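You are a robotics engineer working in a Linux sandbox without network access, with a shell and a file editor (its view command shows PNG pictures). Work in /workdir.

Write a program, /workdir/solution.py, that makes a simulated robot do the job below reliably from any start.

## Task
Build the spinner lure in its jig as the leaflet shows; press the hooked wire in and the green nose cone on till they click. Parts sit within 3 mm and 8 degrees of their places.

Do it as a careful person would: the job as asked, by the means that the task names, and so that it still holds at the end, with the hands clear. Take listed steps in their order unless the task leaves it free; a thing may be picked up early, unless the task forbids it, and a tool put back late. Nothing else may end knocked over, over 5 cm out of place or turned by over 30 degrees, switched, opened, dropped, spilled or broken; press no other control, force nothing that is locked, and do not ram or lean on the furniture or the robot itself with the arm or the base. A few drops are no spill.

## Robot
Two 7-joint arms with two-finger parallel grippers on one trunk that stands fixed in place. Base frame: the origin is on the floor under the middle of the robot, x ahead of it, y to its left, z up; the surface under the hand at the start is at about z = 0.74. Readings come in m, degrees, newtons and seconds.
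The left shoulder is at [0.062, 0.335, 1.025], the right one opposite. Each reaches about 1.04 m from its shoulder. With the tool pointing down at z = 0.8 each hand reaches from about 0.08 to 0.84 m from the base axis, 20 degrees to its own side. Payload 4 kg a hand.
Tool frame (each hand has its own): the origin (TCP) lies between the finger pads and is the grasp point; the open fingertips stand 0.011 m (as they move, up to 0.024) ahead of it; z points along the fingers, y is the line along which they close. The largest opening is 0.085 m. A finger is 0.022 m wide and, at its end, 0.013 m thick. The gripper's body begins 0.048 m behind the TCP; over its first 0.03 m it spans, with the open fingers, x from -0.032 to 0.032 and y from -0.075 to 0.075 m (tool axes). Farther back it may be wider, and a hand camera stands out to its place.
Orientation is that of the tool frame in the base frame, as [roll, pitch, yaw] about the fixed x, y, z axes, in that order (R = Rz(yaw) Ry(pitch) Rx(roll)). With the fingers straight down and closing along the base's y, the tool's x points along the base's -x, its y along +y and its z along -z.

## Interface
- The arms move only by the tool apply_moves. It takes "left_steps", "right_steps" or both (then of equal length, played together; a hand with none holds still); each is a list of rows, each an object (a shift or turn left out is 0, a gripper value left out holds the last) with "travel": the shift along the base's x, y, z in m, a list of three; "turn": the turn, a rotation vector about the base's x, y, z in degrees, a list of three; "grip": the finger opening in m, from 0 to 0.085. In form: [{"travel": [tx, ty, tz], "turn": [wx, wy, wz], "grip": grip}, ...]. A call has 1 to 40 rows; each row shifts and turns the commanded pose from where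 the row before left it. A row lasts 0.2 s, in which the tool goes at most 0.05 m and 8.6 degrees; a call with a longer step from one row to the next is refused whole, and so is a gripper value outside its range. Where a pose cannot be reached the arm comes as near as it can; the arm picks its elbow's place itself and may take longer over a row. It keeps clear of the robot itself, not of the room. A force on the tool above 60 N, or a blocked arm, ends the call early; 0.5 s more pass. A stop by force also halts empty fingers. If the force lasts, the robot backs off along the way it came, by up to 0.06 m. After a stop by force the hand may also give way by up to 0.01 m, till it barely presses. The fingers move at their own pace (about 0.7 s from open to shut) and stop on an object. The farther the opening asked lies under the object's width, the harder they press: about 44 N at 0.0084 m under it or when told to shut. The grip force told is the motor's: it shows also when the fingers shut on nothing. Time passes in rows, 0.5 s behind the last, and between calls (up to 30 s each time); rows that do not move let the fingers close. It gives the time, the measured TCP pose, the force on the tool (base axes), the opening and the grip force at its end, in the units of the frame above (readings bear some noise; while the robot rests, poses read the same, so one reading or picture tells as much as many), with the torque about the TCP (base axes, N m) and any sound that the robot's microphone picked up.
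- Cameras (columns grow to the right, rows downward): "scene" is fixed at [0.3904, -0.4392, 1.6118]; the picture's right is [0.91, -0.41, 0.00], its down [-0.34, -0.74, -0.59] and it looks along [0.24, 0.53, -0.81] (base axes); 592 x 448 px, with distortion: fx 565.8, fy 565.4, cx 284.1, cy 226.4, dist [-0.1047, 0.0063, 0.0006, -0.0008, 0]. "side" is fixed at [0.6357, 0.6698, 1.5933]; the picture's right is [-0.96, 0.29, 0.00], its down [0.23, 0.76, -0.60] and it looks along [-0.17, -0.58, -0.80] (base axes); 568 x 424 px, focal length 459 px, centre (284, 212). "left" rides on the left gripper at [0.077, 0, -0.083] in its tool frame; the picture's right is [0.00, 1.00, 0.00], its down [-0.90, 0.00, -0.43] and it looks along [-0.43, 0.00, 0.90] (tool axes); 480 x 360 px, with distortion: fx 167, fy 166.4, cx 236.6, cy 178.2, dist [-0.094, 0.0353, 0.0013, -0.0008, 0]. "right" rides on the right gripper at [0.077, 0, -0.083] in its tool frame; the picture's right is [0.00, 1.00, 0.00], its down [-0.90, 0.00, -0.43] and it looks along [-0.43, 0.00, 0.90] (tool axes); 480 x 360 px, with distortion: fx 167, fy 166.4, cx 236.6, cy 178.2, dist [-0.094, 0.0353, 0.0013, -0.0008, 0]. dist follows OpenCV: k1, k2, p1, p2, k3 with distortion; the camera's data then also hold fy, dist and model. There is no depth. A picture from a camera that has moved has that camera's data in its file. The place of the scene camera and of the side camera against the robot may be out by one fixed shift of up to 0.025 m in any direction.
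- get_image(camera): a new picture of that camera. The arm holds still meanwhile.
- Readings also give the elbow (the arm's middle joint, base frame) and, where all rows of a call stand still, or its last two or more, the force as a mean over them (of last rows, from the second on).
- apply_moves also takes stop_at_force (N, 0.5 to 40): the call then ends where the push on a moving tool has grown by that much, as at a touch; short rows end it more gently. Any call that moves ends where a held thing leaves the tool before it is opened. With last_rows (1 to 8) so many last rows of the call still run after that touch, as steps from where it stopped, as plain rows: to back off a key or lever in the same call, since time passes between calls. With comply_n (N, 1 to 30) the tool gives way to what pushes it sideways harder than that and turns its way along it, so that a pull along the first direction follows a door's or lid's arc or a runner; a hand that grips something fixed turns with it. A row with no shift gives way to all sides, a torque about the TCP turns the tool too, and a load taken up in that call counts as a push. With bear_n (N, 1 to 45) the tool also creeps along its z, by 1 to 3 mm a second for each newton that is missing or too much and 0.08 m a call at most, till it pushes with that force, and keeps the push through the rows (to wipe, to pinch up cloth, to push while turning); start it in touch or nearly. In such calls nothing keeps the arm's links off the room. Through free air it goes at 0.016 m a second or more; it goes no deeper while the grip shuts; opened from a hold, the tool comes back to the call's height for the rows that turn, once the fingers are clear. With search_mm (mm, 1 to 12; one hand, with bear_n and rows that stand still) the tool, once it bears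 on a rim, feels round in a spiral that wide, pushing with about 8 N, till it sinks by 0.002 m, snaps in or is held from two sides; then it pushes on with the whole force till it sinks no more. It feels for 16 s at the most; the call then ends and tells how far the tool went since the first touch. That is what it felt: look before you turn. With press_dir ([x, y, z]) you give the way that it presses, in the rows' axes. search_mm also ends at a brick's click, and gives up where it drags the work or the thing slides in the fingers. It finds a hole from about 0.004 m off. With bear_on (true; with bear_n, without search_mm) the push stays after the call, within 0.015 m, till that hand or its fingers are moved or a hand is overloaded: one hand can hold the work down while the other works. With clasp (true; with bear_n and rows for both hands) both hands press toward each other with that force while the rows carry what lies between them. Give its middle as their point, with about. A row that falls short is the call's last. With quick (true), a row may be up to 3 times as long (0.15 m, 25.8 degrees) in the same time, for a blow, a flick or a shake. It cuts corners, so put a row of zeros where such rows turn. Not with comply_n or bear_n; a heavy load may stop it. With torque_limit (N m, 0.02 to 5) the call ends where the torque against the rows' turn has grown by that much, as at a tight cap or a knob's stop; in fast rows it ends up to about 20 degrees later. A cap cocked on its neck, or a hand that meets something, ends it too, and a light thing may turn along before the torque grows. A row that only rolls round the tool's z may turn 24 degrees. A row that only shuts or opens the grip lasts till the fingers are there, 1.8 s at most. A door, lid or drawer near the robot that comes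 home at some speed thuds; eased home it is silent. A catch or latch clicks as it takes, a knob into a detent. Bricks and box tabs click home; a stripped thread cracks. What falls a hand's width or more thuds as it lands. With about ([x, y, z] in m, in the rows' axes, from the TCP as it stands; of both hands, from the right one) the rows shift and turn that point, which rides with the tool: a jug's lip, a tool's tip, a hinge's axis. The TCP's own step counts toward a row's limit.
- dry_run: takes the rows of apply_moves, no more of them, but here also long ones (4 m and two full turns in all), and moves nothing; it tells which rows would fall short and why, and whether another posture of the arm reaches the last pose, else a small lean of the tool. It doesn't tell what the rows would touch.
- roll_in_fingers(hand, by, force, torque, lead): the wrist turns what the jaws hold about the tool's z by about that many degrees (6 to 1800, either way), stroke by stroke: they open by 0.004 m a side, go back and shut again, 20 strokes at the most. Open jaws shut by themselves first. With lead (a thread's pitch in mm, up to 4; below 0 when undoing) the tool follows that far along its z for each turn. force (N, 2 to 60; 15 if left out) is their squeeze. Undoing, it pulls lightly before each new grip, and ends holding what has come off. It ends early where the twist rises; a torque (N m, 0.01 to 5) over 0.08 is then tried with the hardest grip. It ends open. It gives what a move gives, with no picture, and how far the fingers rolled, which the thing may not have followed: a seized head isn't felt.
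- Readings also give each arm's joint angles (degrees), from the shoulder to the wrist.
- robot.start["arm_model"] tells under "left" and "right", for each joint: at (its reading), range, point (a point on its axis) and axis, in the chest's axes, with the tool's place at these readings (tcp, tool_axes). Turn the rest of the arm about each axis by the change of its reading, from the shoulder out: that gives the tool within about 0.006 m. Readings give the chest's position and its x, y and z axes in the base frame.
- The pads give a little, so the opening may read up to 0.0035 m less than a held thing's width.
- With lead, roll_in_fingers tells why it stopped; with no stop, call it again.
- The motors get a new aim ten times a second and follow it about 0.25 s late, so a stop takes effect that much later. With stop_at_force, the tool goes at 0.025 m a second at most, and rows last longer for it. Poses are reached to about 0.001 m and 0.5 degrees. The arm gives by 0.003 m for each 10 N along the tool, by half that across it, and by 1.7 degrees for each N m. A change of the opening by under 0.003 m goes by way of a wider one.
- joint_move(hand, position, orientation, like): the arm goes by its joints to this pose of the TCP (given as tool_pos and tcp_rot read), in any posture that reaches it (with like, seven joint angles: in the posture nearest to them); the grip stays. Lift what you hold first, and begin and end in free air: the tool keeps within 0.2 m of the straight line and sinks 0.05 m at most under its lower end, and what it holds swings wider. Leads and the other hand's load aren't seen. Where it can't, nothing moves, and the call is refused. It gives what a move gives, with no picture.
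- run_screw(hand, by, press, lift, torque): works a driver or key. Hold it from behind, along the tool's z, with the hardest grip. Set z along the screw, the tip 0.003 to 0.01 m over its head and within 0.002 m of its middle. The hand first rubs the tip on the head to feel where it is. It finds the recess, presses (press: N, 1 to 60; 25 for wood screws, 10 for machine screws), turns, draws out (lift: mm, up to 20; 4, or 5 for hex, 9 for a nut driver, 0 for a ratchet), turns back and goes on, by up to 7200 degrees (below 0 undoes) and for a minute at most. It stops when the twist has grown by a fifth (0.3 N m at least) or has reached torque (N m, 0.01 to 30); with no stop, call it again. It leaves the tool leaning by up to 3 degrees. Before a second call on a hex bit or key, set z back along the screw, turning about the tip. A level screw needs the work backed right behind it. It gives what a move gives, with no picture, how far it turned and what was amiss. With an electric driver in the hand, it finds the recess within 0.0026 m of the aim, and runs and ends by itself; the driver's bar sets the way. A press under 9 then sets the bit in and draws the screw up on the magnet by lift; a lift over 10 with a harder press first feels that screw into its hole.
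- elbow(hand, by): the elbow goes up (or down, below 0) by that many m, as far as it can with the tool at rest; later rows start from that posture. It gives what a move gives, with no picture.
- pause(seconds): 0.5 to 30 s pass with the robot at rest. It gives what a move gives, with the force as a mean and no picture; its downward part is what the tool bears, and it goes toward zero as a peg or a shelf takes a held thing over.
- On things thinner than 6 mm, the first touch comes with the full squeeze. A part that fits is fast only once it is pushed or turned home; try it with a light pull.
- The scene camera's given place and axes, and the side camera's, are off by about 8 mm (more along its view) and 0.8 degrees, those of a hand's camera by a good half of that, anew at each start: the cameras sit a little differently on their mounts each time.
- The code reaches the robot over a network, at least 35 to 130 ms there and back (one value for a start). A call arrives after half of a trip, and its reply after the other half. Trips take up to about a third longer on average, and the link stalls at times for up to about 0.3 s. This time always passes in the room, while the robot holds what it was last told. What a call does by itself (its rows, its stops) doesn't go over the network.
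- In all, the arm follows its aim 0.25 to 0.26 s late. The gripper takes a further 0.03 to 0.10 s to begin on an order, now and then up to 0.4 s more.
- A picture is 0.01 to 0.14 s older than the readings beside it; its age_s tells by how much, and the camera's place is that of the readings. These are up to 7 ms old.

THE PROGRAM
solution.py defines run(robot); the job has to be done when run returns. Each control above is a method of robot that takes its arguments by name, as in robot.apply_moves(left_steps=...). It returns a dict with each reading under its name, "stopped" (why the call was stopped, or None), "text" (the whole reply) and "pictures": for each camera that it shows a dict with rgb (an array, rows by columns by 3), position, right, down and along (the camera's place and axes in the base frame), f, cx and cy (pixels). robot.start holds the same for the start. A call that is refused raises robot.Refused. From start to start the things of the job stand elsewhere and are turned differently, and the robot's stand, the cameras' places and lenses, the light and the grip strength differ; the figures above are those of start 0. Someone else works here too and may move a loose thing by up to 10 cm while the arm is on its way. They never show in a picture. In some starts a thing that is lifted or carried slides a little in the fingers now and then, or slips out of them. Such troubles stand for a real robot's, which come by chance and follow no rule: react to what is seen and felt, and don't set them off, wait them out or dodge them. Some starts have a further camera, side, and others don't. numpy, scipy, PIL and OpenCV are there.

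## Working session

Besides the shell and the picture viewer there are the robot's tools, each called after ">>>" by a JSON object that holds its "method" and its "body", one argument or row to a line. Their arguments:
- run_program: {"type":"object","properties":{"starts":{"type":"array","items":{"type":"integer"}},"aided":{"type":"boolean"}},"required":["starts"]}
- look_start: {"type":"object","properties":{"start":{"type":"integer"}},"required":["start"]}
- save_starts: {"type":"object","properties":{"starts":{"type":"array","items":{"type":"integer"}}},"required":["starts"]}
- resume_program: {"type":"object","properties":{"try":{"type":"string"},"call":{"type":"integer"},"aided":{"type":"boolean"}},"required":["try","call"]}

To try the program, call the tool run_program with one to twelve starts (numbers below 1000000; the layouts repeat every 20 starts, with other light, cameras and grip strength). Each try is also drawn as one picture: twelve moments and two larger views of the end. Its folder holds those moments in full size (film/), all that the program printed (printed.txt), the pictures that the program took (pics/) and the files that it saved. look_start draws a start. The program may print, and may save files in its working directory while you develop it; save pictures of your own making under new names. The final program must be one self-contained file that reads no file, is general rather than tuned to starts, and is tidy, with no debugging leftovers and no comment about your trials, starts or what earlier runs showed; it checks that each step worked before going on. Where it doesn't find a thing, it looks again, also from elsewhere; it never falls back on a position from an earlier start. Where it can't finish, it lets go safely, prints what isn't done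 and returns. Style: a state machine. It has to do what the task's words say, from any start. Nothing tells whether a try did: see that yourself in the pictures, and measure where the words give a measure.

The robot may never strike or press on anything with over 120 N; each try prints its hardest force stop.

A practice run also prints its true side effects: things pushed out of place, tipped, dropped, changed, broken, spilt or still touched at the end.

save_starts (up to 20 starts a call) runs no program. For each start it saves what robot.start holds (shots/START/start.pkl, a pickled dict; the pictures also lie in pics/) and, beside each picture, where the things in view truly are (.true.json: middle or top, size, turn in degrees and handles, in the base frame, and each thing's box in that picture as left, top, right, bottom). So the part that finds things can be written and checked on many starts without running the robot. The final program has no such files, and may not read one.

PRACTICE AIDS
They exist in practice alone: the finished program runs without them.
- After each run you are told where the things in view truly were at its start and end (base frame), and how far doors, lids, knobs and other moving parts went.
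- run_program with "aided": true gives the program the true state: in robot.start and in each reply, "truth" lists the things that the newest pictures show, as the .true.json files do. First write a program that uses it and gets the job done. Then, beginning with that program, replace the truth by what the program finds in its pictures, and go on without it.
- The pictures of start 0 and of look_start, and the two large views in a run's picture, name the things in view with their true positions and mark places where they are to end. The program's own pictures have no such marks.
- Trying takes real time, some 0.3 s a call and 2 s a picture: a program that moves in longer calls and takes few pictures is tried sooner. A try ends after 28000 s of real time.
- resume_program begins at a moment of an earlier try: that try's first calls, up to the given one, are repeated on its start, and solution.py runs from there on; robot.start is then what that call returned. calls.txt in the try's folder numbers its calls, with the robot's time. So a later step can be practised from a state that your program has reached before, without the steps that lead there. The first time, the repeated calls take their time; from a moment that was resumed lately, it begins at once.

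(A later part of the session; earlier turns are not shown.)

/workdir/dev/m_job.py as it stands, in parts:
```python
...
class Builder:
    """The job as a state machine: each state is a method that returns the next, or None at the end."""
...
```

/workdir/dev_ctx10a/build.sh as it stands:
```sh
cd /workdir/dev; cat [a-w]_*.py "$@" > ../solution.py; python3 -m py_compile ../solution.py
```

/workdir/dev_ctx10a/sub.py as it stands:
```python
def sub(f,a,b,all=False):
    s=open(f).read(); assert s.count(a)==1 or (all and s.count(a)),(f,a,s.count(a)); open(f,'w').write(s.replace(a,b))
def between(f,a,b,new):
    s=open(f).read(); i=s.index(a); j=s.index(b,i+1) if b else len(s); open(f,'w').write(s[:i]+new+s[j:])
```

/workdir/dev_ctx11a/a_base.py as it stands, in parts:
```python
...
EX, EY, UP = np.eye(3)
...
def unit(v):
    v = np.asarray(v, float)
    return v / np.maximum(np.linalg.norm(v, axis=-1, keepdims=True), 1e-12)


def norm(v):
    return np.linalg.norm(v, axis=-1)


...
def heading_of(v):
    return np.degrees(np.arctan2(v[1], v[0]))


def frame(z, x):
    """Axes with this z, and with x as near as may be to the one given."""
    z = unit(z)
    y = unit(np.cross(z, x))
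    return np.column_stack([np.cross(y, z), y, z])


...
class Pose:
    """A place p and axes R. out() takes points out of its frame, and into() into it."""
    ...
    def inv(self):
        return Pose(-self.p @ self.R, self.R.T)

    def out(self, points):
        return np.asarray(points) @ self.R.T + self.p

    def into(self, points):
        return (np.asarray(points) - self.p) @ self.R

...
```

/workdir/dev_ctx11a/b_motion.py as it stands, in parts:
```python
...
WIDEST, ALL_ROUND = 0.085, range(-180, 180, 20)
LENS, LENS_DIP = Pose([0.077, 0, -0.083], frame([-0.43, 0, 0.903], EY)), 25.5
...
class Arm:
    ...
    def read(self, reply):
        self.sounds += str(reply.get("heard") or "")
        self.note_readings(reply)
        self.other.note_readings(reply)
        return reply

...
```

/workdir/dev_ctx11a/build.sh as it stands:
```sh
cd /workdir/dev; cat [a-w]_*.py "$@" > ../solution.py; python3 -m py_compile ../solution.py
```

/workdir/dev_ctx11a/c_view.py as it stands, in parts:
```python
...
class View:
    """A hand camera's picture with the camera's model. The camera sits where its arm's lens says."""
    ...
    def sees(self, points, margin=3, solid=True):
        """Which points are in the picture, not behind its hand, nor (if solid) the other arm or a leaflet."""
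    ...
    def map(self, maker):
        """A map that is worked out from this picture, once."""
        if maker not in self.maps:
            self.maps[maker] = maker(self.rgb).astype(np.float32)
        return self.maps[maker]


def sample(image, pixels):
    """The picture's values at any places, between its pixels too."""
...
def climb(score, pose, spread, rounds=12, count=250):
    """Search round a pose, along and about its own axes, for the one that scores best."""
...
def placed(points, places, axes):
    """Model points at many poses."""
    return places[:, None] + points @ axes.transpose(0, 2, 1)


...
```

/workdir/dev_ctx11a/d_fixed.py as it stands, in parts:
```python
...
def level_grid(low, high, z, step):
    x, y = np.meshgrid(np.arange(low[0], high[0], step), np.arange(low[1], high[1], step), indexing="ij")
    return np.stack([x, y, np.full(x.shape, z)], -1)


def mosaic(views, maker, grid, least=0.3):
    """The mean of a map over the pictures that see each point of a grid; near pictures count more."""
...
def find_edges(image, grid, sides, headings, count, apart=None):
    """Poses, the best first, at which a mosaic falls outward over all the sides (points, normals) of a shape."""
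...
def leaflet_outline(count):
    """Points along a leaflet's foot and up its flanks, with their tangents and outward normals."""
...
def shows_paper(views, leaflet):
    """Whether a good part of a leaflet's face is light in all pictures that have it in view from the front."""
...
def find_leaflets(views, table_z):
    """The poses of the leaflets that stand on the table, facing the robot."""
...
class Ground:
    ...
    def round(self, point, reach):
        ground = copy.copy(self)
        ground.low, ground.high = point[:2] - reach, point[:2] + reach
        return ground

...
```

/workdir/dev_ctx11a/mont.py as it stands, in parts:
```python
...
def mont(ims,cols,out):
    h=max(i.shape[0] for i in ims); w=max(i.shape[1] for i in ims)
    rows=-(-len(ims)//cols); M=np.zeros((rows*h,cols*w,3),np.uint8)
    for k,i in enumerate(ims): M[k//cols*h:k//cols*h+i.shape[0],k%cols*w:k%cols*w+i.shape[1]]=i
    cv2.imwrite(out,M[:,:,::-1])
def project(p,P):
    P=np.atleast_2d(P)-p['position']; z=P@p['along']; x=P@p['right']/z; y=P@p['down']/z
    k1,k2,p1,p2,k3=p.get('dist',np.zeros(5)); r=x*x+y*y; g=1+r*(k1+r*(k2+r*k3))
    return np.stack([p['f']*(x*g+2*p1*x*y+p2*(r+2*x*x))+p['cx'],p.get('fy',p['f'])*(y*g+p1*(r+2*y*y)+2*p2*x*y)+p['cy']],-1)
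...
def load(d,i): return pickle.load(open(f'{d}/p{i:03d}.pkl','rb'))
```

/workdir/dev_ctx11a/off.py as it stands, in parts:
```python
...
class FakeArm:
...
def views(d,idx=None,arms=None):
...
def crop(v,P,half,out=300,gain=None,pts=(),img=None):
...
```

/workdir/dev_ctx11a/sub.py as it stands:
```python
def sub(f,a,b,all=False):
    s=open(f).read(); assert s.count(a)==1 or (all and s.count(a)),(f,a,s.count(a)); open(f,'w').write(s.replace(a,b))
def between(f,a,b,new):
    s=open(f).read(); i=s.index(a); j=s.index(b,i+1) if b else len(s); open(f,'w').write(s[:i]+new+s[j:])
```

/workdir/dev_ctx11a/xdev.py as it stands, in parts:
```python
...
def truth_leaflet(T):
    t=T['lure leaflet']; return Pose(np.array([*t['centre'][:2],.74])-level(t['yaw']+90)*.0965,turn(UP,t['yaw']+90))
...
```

View /workdir/runs/045_start211/film.png

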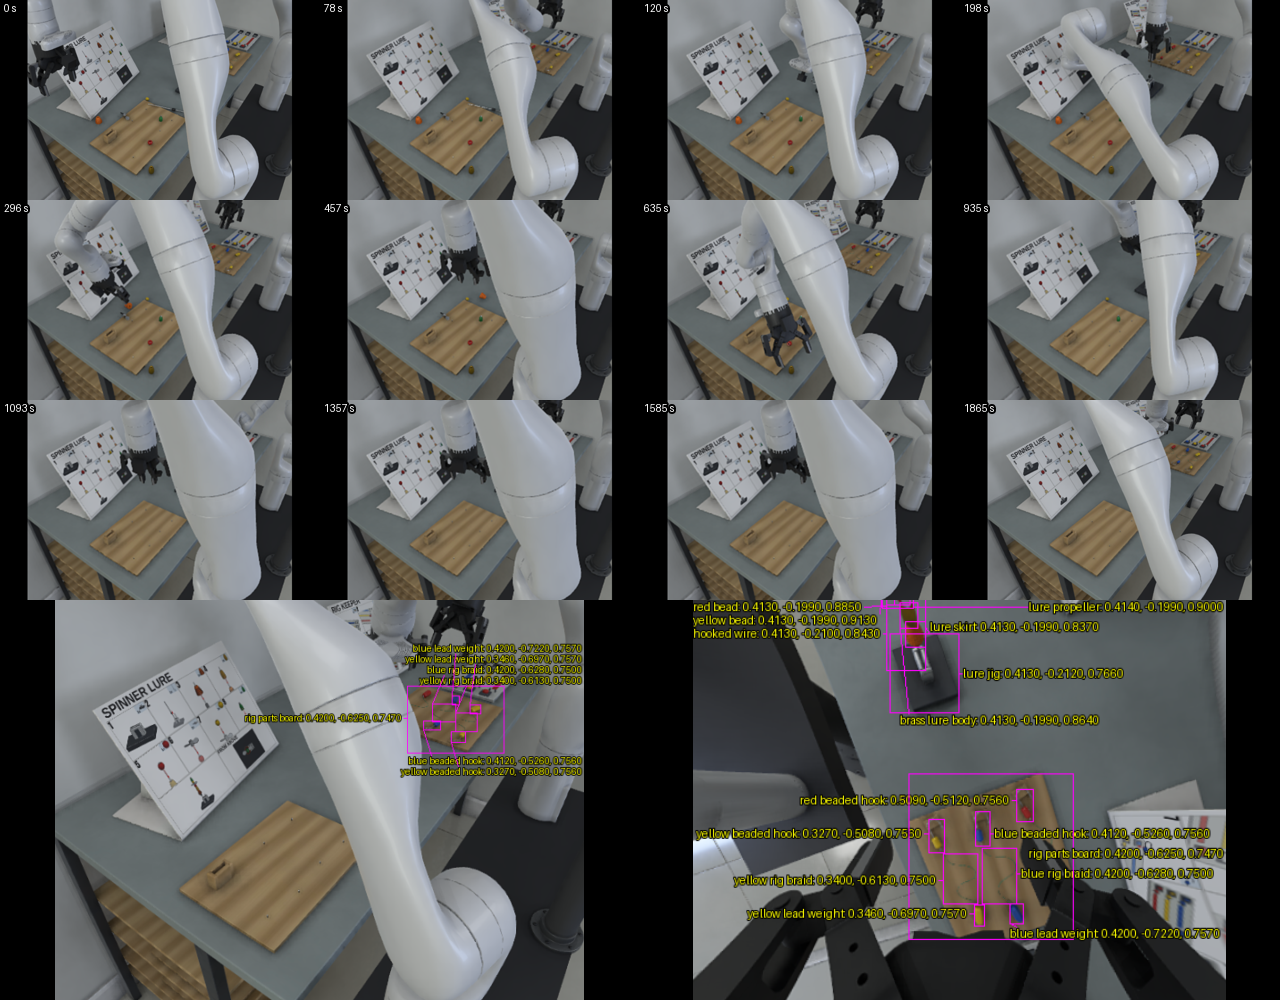

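```bash
cd /workdir/runs; ls 045_start211 045_start211/pics | head -20; ls 045_start211/pics | wc -l; ls 045_start211/pics/*.png | tail -100 | xargs -n1 basename | tr '\n' ' '; cat 045_start211/pics/$(ls 045_start211/pics | grep json | tail -1); ls 045_start205/pics/*.png | xargs -n1 basename | tr '\n' ' '
```

```text
045_start211:
calls.txt
film
film.png
pics
printed.txt
solution.py

045_start211/pics:
000_left.json
000_left.png
000_right.json
000_right.png
000_scene.json
000_scene.png
000_side.json
000_side.png
001_left.json
001_left.png
002_right.json
616
797_left.png 799_left.png 801_left.png 802_right.png 803_left.png 807_right.png 809_right.png 810_left.png 814_left.png 816_left.png 818_left.png 819_right.png 820_left.png 823_right.png 825_right.png 826_left.png 830_left.png 832_left.png 834_left.png 835_right.png 836_left.png 839_right.png 841_right.png 842_left.png 847_left.png 849_left.png 851_left.png 852_right.png 853_left.png 856_right.png 858_right.png 859_left.png 863_left.png 865_left.png 867_left.png 868_right.png 869_left.png 872_right.png 874_right.png 875_left.png 879_left.png 882_left.png 884_left.png 885_right.png 886_left.png 889_right.png 891_right.png 892_left.png 896_left.png 898_left.png 900_left.png 901_right.png 902_left.png 905_right.png 907_right.png 908_left.png 912_left.png 914_left.png 916_left.png 917_right.png 918_left.png 922_right.png 924_right.png 925_left.png 929_left.png 931_left.png 933_left.png 934_right.png 935_left.png 938_right.png 940_right.png 941_left.png 945_left.png 947_left.png 949_left.png 950_right.png 951_left.png 954_right.png 956_right.png 957_left.png 961_left.png 963_left.png 966_left.png 967_right.png 968_left.png 971_right.png 973_right.png 974_left.png 978_left.png 980_left.png 982_left.png 983_right.png 984_left.png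 987_right.png 989_right.png 990_left.png 994_left.png 996_left.png 998_left.png 999_right.png {"position": [0.3954, -0.4198, 1.104], "right": [0.9387, -0.3448, 0.0004], "down": [-0.3432, -0.9344, 0.0954], "along": [-0.0325, -0.0898, -0.9954], "f": 167.0, "cx": 236.6, "cy": 178.2, "fy": 166.4, "dist": [-0.094, 0.0353, 0.0013, -0.0008, 0], "model": "radial", "age_s": 0.102}000_left.png 000_right.png 000_scene.png 000_side.png 001_left.png 002_right.png 005_left.png 007_right.png 012_right.png 014_right.png 017_right.png 022_left.png 024_left.png 027_left.png 031_left.png 033_left.png 039_left.png 041_left.png 044_left.png 050_left.png 052_left.png 055_left.png 061_left.png 063_left.png 066_left.png 071_left.png 073_left.png 076_left.png 081_left.png 083_left.png 086_left.png 091_left.png 093_left.png 096_left.png 101_left.png 103_left.png 105_left.png 110_left.png 112_left.png 115_left.png 119_left.png 122_left.png 124_left.png 129_left.png 131_left.png 133_left.png 138_left.png 140_left.png 143_left.png 147_left.png 149_left.png 152_left.png 156_left.png 158_left.png 161_left.png 165_left.png 167_left.png 170_left.png 174_left.png 176_left.png 179_left.png 183_left.png 185_left.png 188_left.png 192_left.png 194_left.png 196_left.png 201_left.png 203_left.png 205_left.png 210_left.png 212_left.png 214_left.png 219_left.png 221_left.png 223_left.png 227_left.png 230_left.png 232_left.png 236_left.png 238_left.png 241_left.png 245_left.png 247_left.png 249_left.png 254_left.png 256_left.png 258_left.png 262_left.png 264_left.png 267_left.png 
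```

```bash
cd /workdir/dev; cat > pj.py.txt <<'EOF'
exec(open('/workdir/dev/off.py').read())
from PIL import Image
class JView(View):
    "a view from a saved picture of a plain run (nominal camera place, no masks)"
    def __init__(s,path):
        j=json.load(open(path[:-4]+'.json')); j['rgb']=np.array(Image.open(path).convert('RGB'))
        a=FakeArm(path.split('_')[-1][:-4]); cam=Pose(j['position'],frame(j['along'],j['right'])); a.pose=cam@LENS.inv(); a.gap=WIDEST; a.oth=(np.array([[9,9,9,.01]]),[])
        View.__init__(s,j,a); s.name=os.path.basename(path)[:-4]
def jviews(d,lo,hi):
    fs=sorted(glob.glob('/workdir/runs/%s/pics/*.png'%d),key=lambda f:int(os.path.basename(f).split('_')[0]))
    return [JView(f) for f in fs if lo<=int(os.path.basename(f).split('_')[0])<=hi and f[-8:-4] in('left','ight')]
def lab(im,t): cv2.putText(im,t,(2,12),0,.45,(255,255,0),1); return im
EOF
cat > /tmp/t1.py <<'EOF'
exec(open('/workdir/dev/pj.py.txt').read())
V=jviews('045_start211',560,660)
print([v.name for v in V])
mont([lab(crop(v,[.413,-.199,.925],.035,200),v.name) for v in V if v.sees(np.array([[.413,-.199,.925]]),0,False)[0]][:24],6,'/tmp/a.png')
V=jviews('045_start205',20,90)
mont([lab(crop(v,[.515,.375,.745],.11,300),v.name) for v in V if v.sees(np.array([[.515,.375,.745]]),0,False)[0]][:12],4,'/tmp/b.png')
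EOF
python3 /tmp/t1.py
```

```text
['560_left', '561_right', '568_left', '571_left', '574_left', '580_left', '604_right', '606_right', '607_left', '618_right', '619_left', '624_left', '626_left', '630_left', '649_right', '651_right', '652_left']
```

View /tmp/a.png

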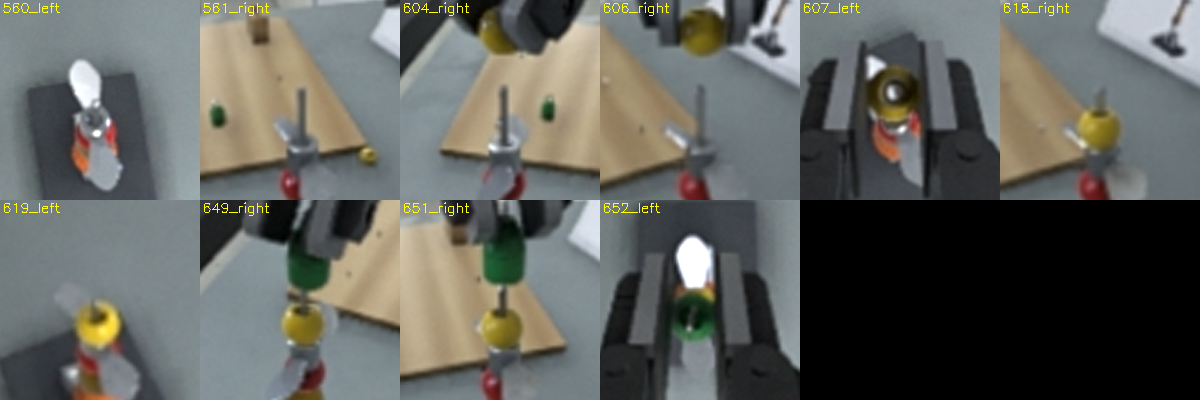

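View /tmp/b.png

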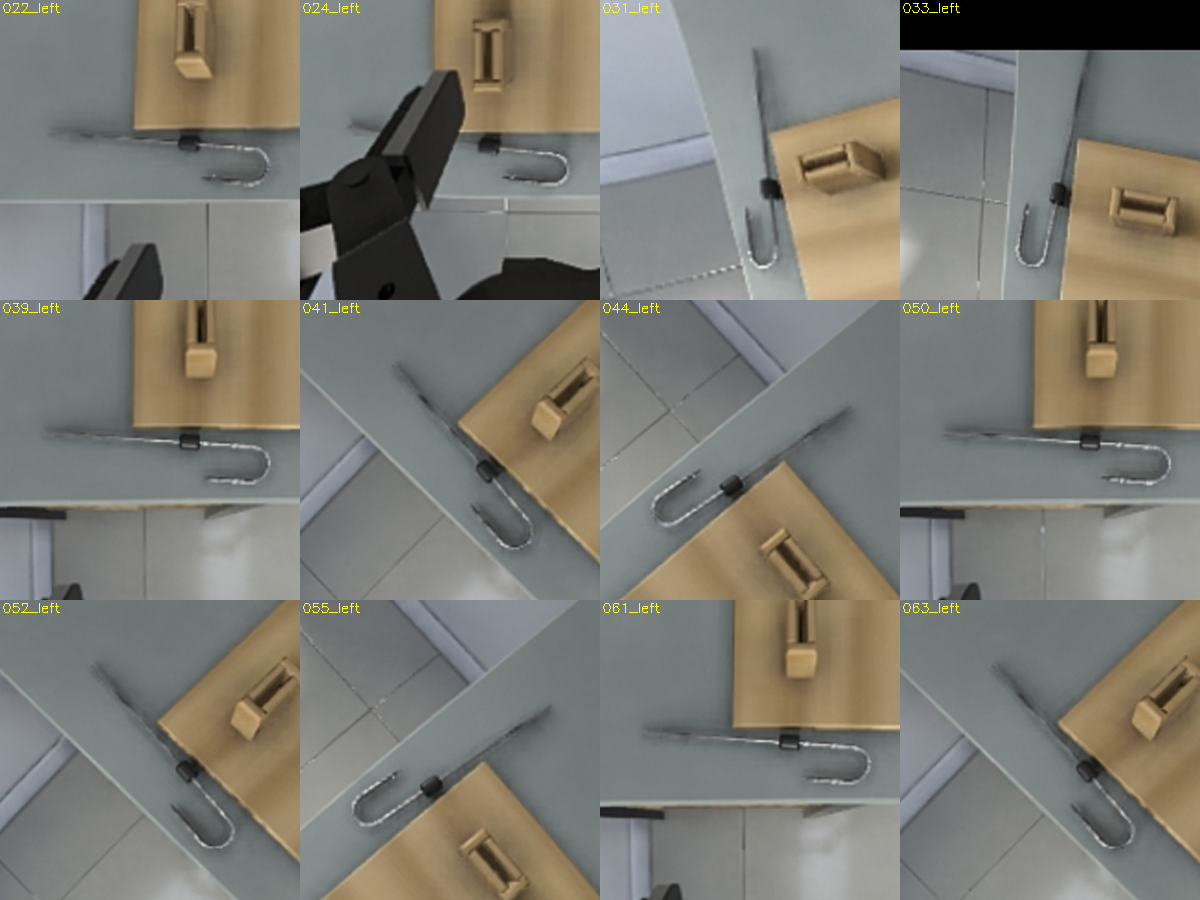

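```bash
cd /workdir/dev; cat > /tmp/t1.py <<'EOF'
exec(open('/workdir/dev/pj.py.txt').read())
V=jviews('045_start211',649,740)
print([v.name for v in V])
mont([lab(crop(v,[.413,-.199,.925],.035,200),v.name) for v in V if v.sees(np.array([[.413,-.199,.925]]),0,False)[0]][:24],6,'/tmp/a.png')
EOF
python3 /tmp/t1.py; sed -n 650,675p ../runs/045_start211/calls.txt | tr '\n' ';'; cat > xshort.py <<'EOF'
MOST_SETBACKS=2
def INJECT(spy,wrap):
    Builder.hand_over=lambda b:None
EOF
sh build.sh xdev.py xjob.py xshort.py
```

```text
['649_right', '651_right', '652_left', '663_right', '664_left', '667_right', '670_right', '671_left', '675_left', '677_left', '679_left', '680_right', '681_left', '689_right', '693_right', '694_left', '697_left', '699_left', '702_left', '703_right', '704_left', '707_right', '709_right', '710_left', '714_left', '716_left', '718_left', '719_right', '720_left', '723_right', '725_right', '726_left', '730_left', '732_left', '736_left', '737_right', '738_left']
650 1156.4 s get_image;651 1162.6 s joint_move;652 1166.6 s joint_move;653 1166.6 s get_image;654 1169.4 s joint_move;655 1169.5 s get_image;656 1169.5 s get_image;657 1172.0 s joint_move;658 1174.3 s joint_move;659 1179.4 s joint_move;660 1179.5 s get_image;661 1183.0 s joint_move;662 1183.0 s get_image;663 1188.0 s joint_move;664 1188.0 s get_image;665 1188.3 s get_image;666 1188.4 s get_image;667 1194.5 s joint_move;668 1198.3 s joint_move;669 1198.4 s get_image;670 1201.2 s joint_move;671 1201.4 s get_image;672 1201.5 s get_image;673 1204.0 s joint_move;674 1206.2 s joint_move;675 1211.3 s joint_move;
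```

View /tmp/a.png

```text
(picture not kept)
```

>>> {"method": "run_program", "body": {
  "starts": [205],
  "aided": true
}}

```text
start 205: the program ran to its end; ended at 125 s after 50 calls; force stops 0; side effects: none; picture: runs/046_start205/film.png
truly, at the start (base frame, m): lure skirt middle [0.312, 0.182, 0.762], turned -126.0 degrees; brass lure body middle [0.536, -0.003, 0.754], turned 161.0 degrees; red bead middle [0.562, 0.155, 0.747], turned -139.0 degrees; lure propeller middle [0.453, 0.021, 0.747], turned 157.0 degrees; yellow bead middle [0.338, 0.395, 0.746], turned -105.0 degrees; hooked wire middle [0.515, 0.375, 0.743], turned 85.0 degrees; nose cone middle [0.378, 0.081, 0.763], turned -142.0 degrees; lure jig middle [0.41, -0.165, 0.766], turned -90.0 degrees; lure parts board middle [0.42, 0.195, 0.761], turned -90.0 degrees; lure leaflet middle [0.738, 0.035, 0.873], turned -78.0 degrees
truly, at the end (base frame, m): lure skirt middle [0.312, 0.182, 0.762], turned -126.0 degrees; brass lure body middle [0.536, -0.003, 0.754], turned 161.0 degrees; red bead middle [0.562, 0.155, 0.747], turned -139.0 degrees; lure propeller middle [0.453, 0.021, 0.747], turned 157.0 degrees; yellow bead middle [0.338, 0.395, 0.746], turned -105.0 degrees; hooked wire middle [0.515, 0.375, 0.743], turned 85.0 degrees; nose cone middle [0.378, 0.081, 0.763], turned -142.0 degrees; lure parts board middle [0.42, 0.195, 0.761], turned -90.0 degrees; blue beaded hook middle [0.412, -0.476, 0.756], turned -96.0 degrees; yellow beaded hook middle [0.327, -0.458, 0.756], turned -82.0 degrees; red beaded hook middle [0.509, -0.462, 0.756], turned -76.0 degrees; yellow rig braid middle [0.341, -0.563, 0.75]; rig parts board middle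 [0.42, -0.575, 0.747], turned -90.0 degrees; yellow lead weight middle [0.346, -0.647, 0.757], turned -104.0 degrees; lure jig middle [0.41, -0.165, 0.766], turned -90.0 degrees; blue lead weight middle [0.42, -0.672, 0.757], turned -80.0 degrees
Not done: fitting the hooked wire, fitting the orange skirt, fitting the brass body, fitting the red bead, fitting the propeller, fitting the yellow bead, fitting the nose cone.
```

```bash
cd /workdir/runs; cut -c1-220 046*/log.txt
```

```text
find_workplace:hooked wire c0 p0 t0 cpu0
  board [-0.   1.7  0. ] 0.0 jig [ 1.9 -3.3  0. ] 0.3 leaflets [array([0.76, 0.2 , 0.83])]
calibrate_hands:hooked wire c6 p4 t19 cpu3
  jig(12) [ 0.6  0.2 -0. ] 0.2
  places(5) hook [-0.  -1.8  1.4] dir 1.9 tilt 1.6 roll -12 | oran [ 0.2  0.2 -0. ] tilt 0/0 | bras [0.2 0.8 0.3] tilt 0/0 | red  [-0.4  1.   1.4] tilt 0/0 | prop [ 273.6 -119.2    5.1] yaw -51 tilt 25/85 | yell [ 0.2 -0
  board [-0.1  0.6  0. ] 0.1 holder [0.06  0.102 0.017] [7, 5]
locate:hooked wire c26 p12 t57 cpu12
    no view left [0.508 0.368 0.746] [ 86. -94.  61.]
    no view left [0.508 0.368 0.746] [-180 -160 -140]
    no view right [0.508 0.368 0.746] [ 86. -94.  61.]
    no view right [0.508 0.368 0.746] [-180 -160 -140]
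  at [-0.  -1.8  1.4] dir 1.9 tilt 1.6 roll -12 search
search:hooked wire c28 p12 t74 cpu12
  places(3) hook [ 0.9 -0.5  0.4] dir -0.4 tilt -0.1 roll -14
locate:hooked wire c34 p15 t85 cpu14
    no view left [0.508 0.369 0.745] [ 84. -96.  59.]
    no view left [0.508 0.369 0.745] [-180 -160 -140]
    no view right [0.508 0.369 0.745] [ 84. -96.  59.]
    no view right [0.508 0.369 0.745] [-180 -160 -140]
  at [ 0.9 -0.5  0.4] dir -0.4 tilt -0.1 roll -14 search
search:hooked wire c36 p15 t94 cpu14
  places(3) hook [ 1.5 -0.5  3. ] dir -0.4 tilt -0.9 roll -3
locate:hooked wire c42 p18 t105 cpu16
    no view left [0.509 0.369 0.746] [ 85. -95.  60.]
    no view left [0.509 0.369 0.746] [-180 -160 -140]
    no view right [0.509 0.369 0.746] [ 85. -95.  60.]
    no view right [0.509 0.369 0.746] [-180 -160 -140]
  at [ 1.5 -0.5  3. ] dir -0.4 tilt -0.9 roll -3 search
search:hooked wire c44 p18 t114 cpu17
  places(3) hook [ 1.  -0.4  1.8] dir -0.2 tilt 0.3 roll -9
give_up:hooked wire c50 p21 t125 cpu19
END t125 calls 50 pics 21 {'get_image': (21, 28), 'joint_move': (29, 108)}
```

```bash
cd /workdir/dev; cat > /tmp/t1.py <<'EOF'
exec(open('/workdir/dev/off.py').read())
V=views('046_start205',range(4))
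T=V[-1].truth; L=truth_leaflet(T); print(L.p,heading_of(L.x))
F=find_leaflets(V,.74); print([(f.p,heading_of(f.x)) for f in F])
ims=[]
for v in V:
    im=np.clip(v.rgb*1.2,0,255).astype(np.uint8).copy()
    for P,c in ((L,(0,255,0)),(F[0],(255,0,255))):
        pts=P.out(leaflet_outline(10)[0])
        for q in v.project(pts[v.sees(pts,0,False)]): cv2.circle(im,(int(q[0]),int(q[1])),2,c,-1)
    ims.append(im)
mont(ims,2,'/tmp/a.png')
EOF
python3 /tmp/t1.py
```

```text
[0.6436 0.0149 0.74  ] 12.0
[(array([0.6155, 0.173 , 0.74  ]), np.float64(12.448436912437332))]
```

View /tmp/a.png

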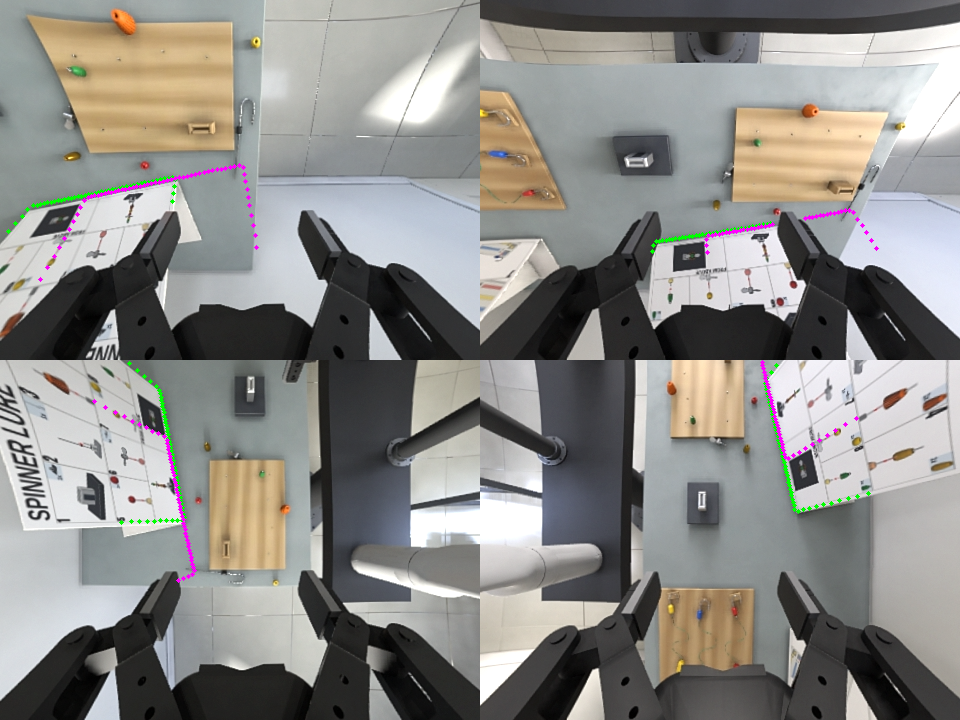

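```bash
cd /workdir/dev; python3 - <<'EOF'
exec(open('/workdir/dev/sub.py').read())
between('d_fixed.py','def find_leaflets(','def facing_holder','''def seek_leaflet(views, guess):
    """How plainly the pictures show a light sheet's foot and flanks near a guess, and its pose there."""
    points, _, outward = leaflet_outline(6)
    inside, outside = points - 0.008 * outward, points + 0.01 * unit(outward * [1, 1, 0])
    seen = np.array([view.sees(guess.out(points), 6) for view in views])
    seen = seen / np.maximum(seen.sum(0), 1)

    def score(places, axes):
        falls = sum(weight * np.clip(sample(view.map(lightness), view.project(placed(inside, places, axes)))
                                     - sample(view.map(lightness), view.project(placed(outside, places, axes))),
                                     -0.6, 0.6) for view, weight in zip(views, seen))
        return np.sqrt(np.clip(falls[:, :24].mean(1), 0, 1) * np.clip(falls[:, 24:].mean(1) + 0.02, 0, 1))

    return climb(score, guess, [0.008, 0.05, 0, 0, 0, 0.04], 8, 160)


def find_leaflets(views, table_z):
    """The poses of the leaflets that stand on the table, facing the robot."""
    grid = level_grid((0.3, -1.1), (1.15, 0.8), table_z, 0.006)
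    foot = leaflet_outline(6)[0][:24]
    seeds = find_edges(mosaic(views, lightness, grid, 0.01), grid, [(foot, -EX)], range(-44, 45, 4), 20, apart=6)
    kept, least = [], 0.2
    for plain, rough in sorted((seek_leaflet(views, seed) for seed, _ in seeds), key=lambda result: -result[0]):
        if plain > 0.1 and all(norm(rough.p - other.p) > 0.3 for other in kept):
            plain, pose = max((seek_leaflet(views, rough @ Pose(slide * EY)) for slide in np.linspace(-0.18, 0.18, 7)),
                              key=lambda result: result[0])
            if plain > least and all(norm(pose.p - other.p) > 0.3 for other in kept) and shows_paper(views, pose):
                kept.append(pose)
                least = max(least, plain / 2)
    return kept


''')
EOF
cat > /tmp/t2.py <<'EOF'
exec(open('/workdir/dev/off.py').read())
import re
seen=set(); k=int(sys.argv[1]); n=0
for d in sorted(glob.glob('/workdir/runs/0[2-9]*_start*'),reverse=True):
    s=d.split('start')[-1]
    if s in seen or not os.path.exists(d+'/p003.pkl') or not os.path.exists(d+'/s0000.pkl'): continue
    seen.add(s); n+=1
    if n%2!=k: continue
    V=views(os.path.basename(d),range(4)); T=V[-1].truth
    if 'lure leaflet' not in T: continue
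    L=truth_leaflet(T); t0=time.process_time(); F=find_leaflets(V,.74)
    out=[(np.round(L.into(f.p)[:2]*1000).astype(int).tolist(),round(heading_of(f.x)-heading_of(L.x)),round(float(seek_leaflet(V,f)[0]),2)) for f in F]
    bad=not F or abs(out[0][0][1])>25 or abs(out[0][0][0])>20 or len(F)>1
    print('BAD' if bad else 'ok ',s,int(s)%20,out,'%.1fs'%(time.process_time()-t0),flush=True)
EOF
export OMP_NUM_THREADS=1 OPENBLAS_NUM_THREADS=1; (python3 /tmp/t2.py 0 > /tmp/l0.txt &  python3 /tmp/t2.py 1 > /tmp/l1.txt; wait); cat /tmp/l0.txt /tmp/l1.txt | grep -c ok; cat /tmp/l0.txt /tmp/l1.txt | grep BAD; head -5 /tmp/l1.txt
```

```text
53
BAD 176 16 [([-1, 5], -1, 0.47), ([-210, -824], -15, 0.23)] 3.1s
BAD 174 14 [([0, 3], 0, 0.53), ([102, -807], 0, 0.29)] 3.0s
BAD 172 12 [([2, 1], 0, 0.39), ([-172, -768], -12, 0.24)] 2.7s
BAD 178 18 [([3, -2], 2, 0.42), ([241, -495], 22, 0.2)] 2.2s
BAD 163 3 [([2, 1], 0, 0.48), ([29, -719], -3, 0.18)] 2.6s
BAD 159 19 [([3, 4], 0, 0.56), ([81, -767], 7, 0.31)] 2.3s
BAD 155 15 [([4, 1], -1, 0.56), ([50, -749], 0, 0.32)] 2.9s
BAD 153 13 [([-2, 2], -1, 0.58), ([-81, -667], -7, 0.3)] 2.7s
BAD 151 11 [([2, 3], 0, 0.53), ([-138, -798], -10, 0.22)] 2.1s
BAD 145 5 [([1, 2], -1, 0.54), ([-137, -805], -15, 0.25)] 2.1s
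BAD 134 14 [([0, 1], -1, 0.5), ([90, -805], 2, 0.25)] 1.5s
BAD 136 16 [([1, 3], -1, 0.45), ([-209, -822], -15, 0.23)] 2.7s
BAD 130 10 [([6, 3], 0, 0.5), ([369, -261], 12, 0.25)] 3.0s
BAD 121 1 [([3, 4], -1, 0.49), ([51, -681], -1, 0.2)] 3.5s
BAD 115 15 [([3, 3], 0, 0.44), ([354, -267], -13, 0.11)] 2.1s
BAD 111 11 [([5, 6], 0, 0.37), ([226, -354], -17, 0.18)] 3.0s
BAD 92 12 [([3, 6], 0, 0.55), ([-172, -778], -12, 0.27)] 3.2s
BAD 101 1 [([7, 10], -1, 0.44), ([263, 455], 4, 0.16), ([59, -666], 7, 0.29), ([-95, 718], 4, 0.21)] 2.5s
BAD 99 19 [([4, 5], 0, 0.53), ([82, -765], 9, 0.28)] 2.7s
BAD 95 15 [([1, 6], 0, 0.48), ([49, -744], 0, 0.27), ([106, -328], 41, 0.24)] 2.1s
BAD 93 13 [([5, 3], 0, 0.47), ([-78, -670], -4, 0.28), ([251, -292], -10, 0.17), ([-18, 796], -7, 0.22)] 2.0s
BAD 89 9 [([1, -2], 0, 0.55), ([119, -321], 47, 0.26)] 2.2s
BAD 76 16 [([1, 6], -1, 0.45), ([-206, -829], -15, 0.23)] 3.6s
BAD 58 18 [([0, 4], -1, 0.44), ([228, -472], 18, 0.22)] 1.6s
BAD 49 9 [([2, 4], 0, 0.56), ([122, -318], 48, 0.28)] 3.0s
BAD 44 4 [([2, -3], 0, 0.49), ([-52, -771], 0, 0.22)] 3.9s
BAD 185 5 [([5, 1], -1, 0.45), ([-126, -721], -11, 0.12)] 2.2s
BAD 175 15 [([2, 4], -1, 0.53), ([51, -755], -1, 0.27)] 2.3s
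BAD 171 11 [([3, 4], 0, 0.46), ([-149, -800], -11, 0.25)] 1.9s
BAD 169 9 [([2, 2], 0, 0.59), ([7, -760], 2, 0.29)] 3.2s
BAD 156 16 [([0, 4], -1, 0.51), ([-204, -820], -15, 0.26)] 2.7s
BAD 142 2 [([2, 1], 0, 0.59), ([42, -830], 2, 0.31)] 3.9s
BAD 158 18 [([8, -10], -2, 0.4), ([193, -355], 19, 0.25)] 3.3s
BAD 129 9 [([5, 14], -1, 0.4), ([-9, -764], 0, 0.25)] 2.6s
BAD 139 19 [([0, 0], 0, 0.51), ([71, -762], 4, 0.24)] 2.6s
BAD 131 11 [([0, 1], 0, 0.46), ([-138, -797], -10, 0.24)] 2.0s
BAD 124 4 [([-1, 3], -2, 0.46), ([-83, -763], -6, 0.27)] 1.6s
BAD 119 19 [([2, 3], 0, 0.51), ([77, -752], 7, 0.25)] 3.6s
BAD 116 16 [([6, 4], -1, 0.44), ([-199, -834], -15, 0.25)] 3.2s
BAD 118 18 [([5, -4], 1, 0.38), ([196, -361], 21, 0.21), ([301, -689], 15, 0.15)] 2.7s
BAD 112 12 [([4, 4], -1, 0.45), ([-177, -782], -13, 0.23)] 2.3s
BAD 96 16 [([3, 2], 0, 0.45), ([-200, -822], -15, 0.28)] 3.3s
BAD 104 4 [([0, 0], 0, 0.45), ([-47, -777], 1, 0.22)] 3.0s
BAD 102 2 [([3, -1], 0, 0.51), ([34, -832], 0, 0.27)] 2.2s
BAD 94 14 [([5, 9], -1, 0.52), ([99, -801], 2, 0.26)] 1.9s
BAD 84 4 [([4, 6], 0, 0.5), ([-62, -777], -4, 0.23)] 2.0s
BAD 82 2 [([7, -2], -1, 0.39), ([30, -830], 0, 0.26), ([107, -348], 41, 0.18)] 2.8s
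BAD 77 17 [([6, -3], 0, 0.52), ([-123, -799], -9, 0.21)] 4.1s
ok  205 5 [([8, 2], -1, 0.38)] 2.1s
ok  192 12 [([4, -1], -1, 0.45)] 3.2s
BAD 185 5 [([5, 1], -1, 0.45), ([-126, -721], -11, 0.12)] 2.2s
ok  179 19 [([1, 2], 0, 0.57)] 2.4s
BAD 175 15 [([2, 4], -1, 0.53), ([51, -755], -1, 0.27)] 2.3s
```

```bash
cd /workdir/dev; python3 - <<'EOF'
exec(open('/workdir/dev/sub.py').read())
between('d_fixed.py','    for plain, rough in sorted((seek','def facing_holder','''    for plain, pose in sorted((seek_leaflet(views, seed) for seed, _ in seeds), key=lambda result: -result[0]):
        if plain > least and all(norm(pose.p - other.p) > 0.3 for other in kept) and shows_paper(views, pose):
            slid = [seek_leaflet(views, pose @ Pose(slide * EY)) for slide in np.linspace(-0.18, 0.18, 7)]
            kept.append(max(slid, key=lambda result: result[0])[1])
            least = max(least, plain / 2)
    return kept


''')
EOF
sed -i 's/or len(F)>1/or any(not -900<o[0][1]<-640 for o in out[1:])/' /tmp/t2.py
export OMP_NUM_THREADS=1 OPENBLAS_NUM_THREADS=1; (python3 /tmp/t2.py 0 > /tmp/l0.txt &  python3 /tmp/t2.py 1 > /tmp/l1.txt; wait); cat /tmp/l0.txt /tmp/l1.txt | grep -c ok; cat /tmp/l0.txt /tmp/l1.txt | grep BAD; grep " 205 " /tmp/l?.txt
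```

```text
94
BAD 178 18 [([3, -2], 2, 0.42), ([241, -495], 22, 0.2)] 1.9s
BAD 101 1 [([7, 10], -1, 0.44), ([263, 455], 4, 0.16), ([59, -666], 7, 0.29), ([-95, 718], 4, 0.21)] 2.0s
BAD 93 13 [([5, 3], 0, 0.47), ([-78, -670], -4, 0.28), ([251, -292], -10, 0.17)] 1.3s
BAD 58 18 [([0, 4], -1, 0.44), ([228, -472], 18, 0.22)] 1.2s
BAD 49 9 [([2, 4], 0, 0.56), ([122, -318], 48, 0.28)] 1.4s
BAD 158 18 [([8, -10], -2, 0.4), ([193, -355], 19, 0.25)] 1.5s
BAD 118 18 [([5, -4], 1, 0.38), ([196, -361], 21, 0.21)] 1.4s
/tmp/l1.txt:ok  205 5 [([8, 2], -1, 0.38)] 1.3s
```

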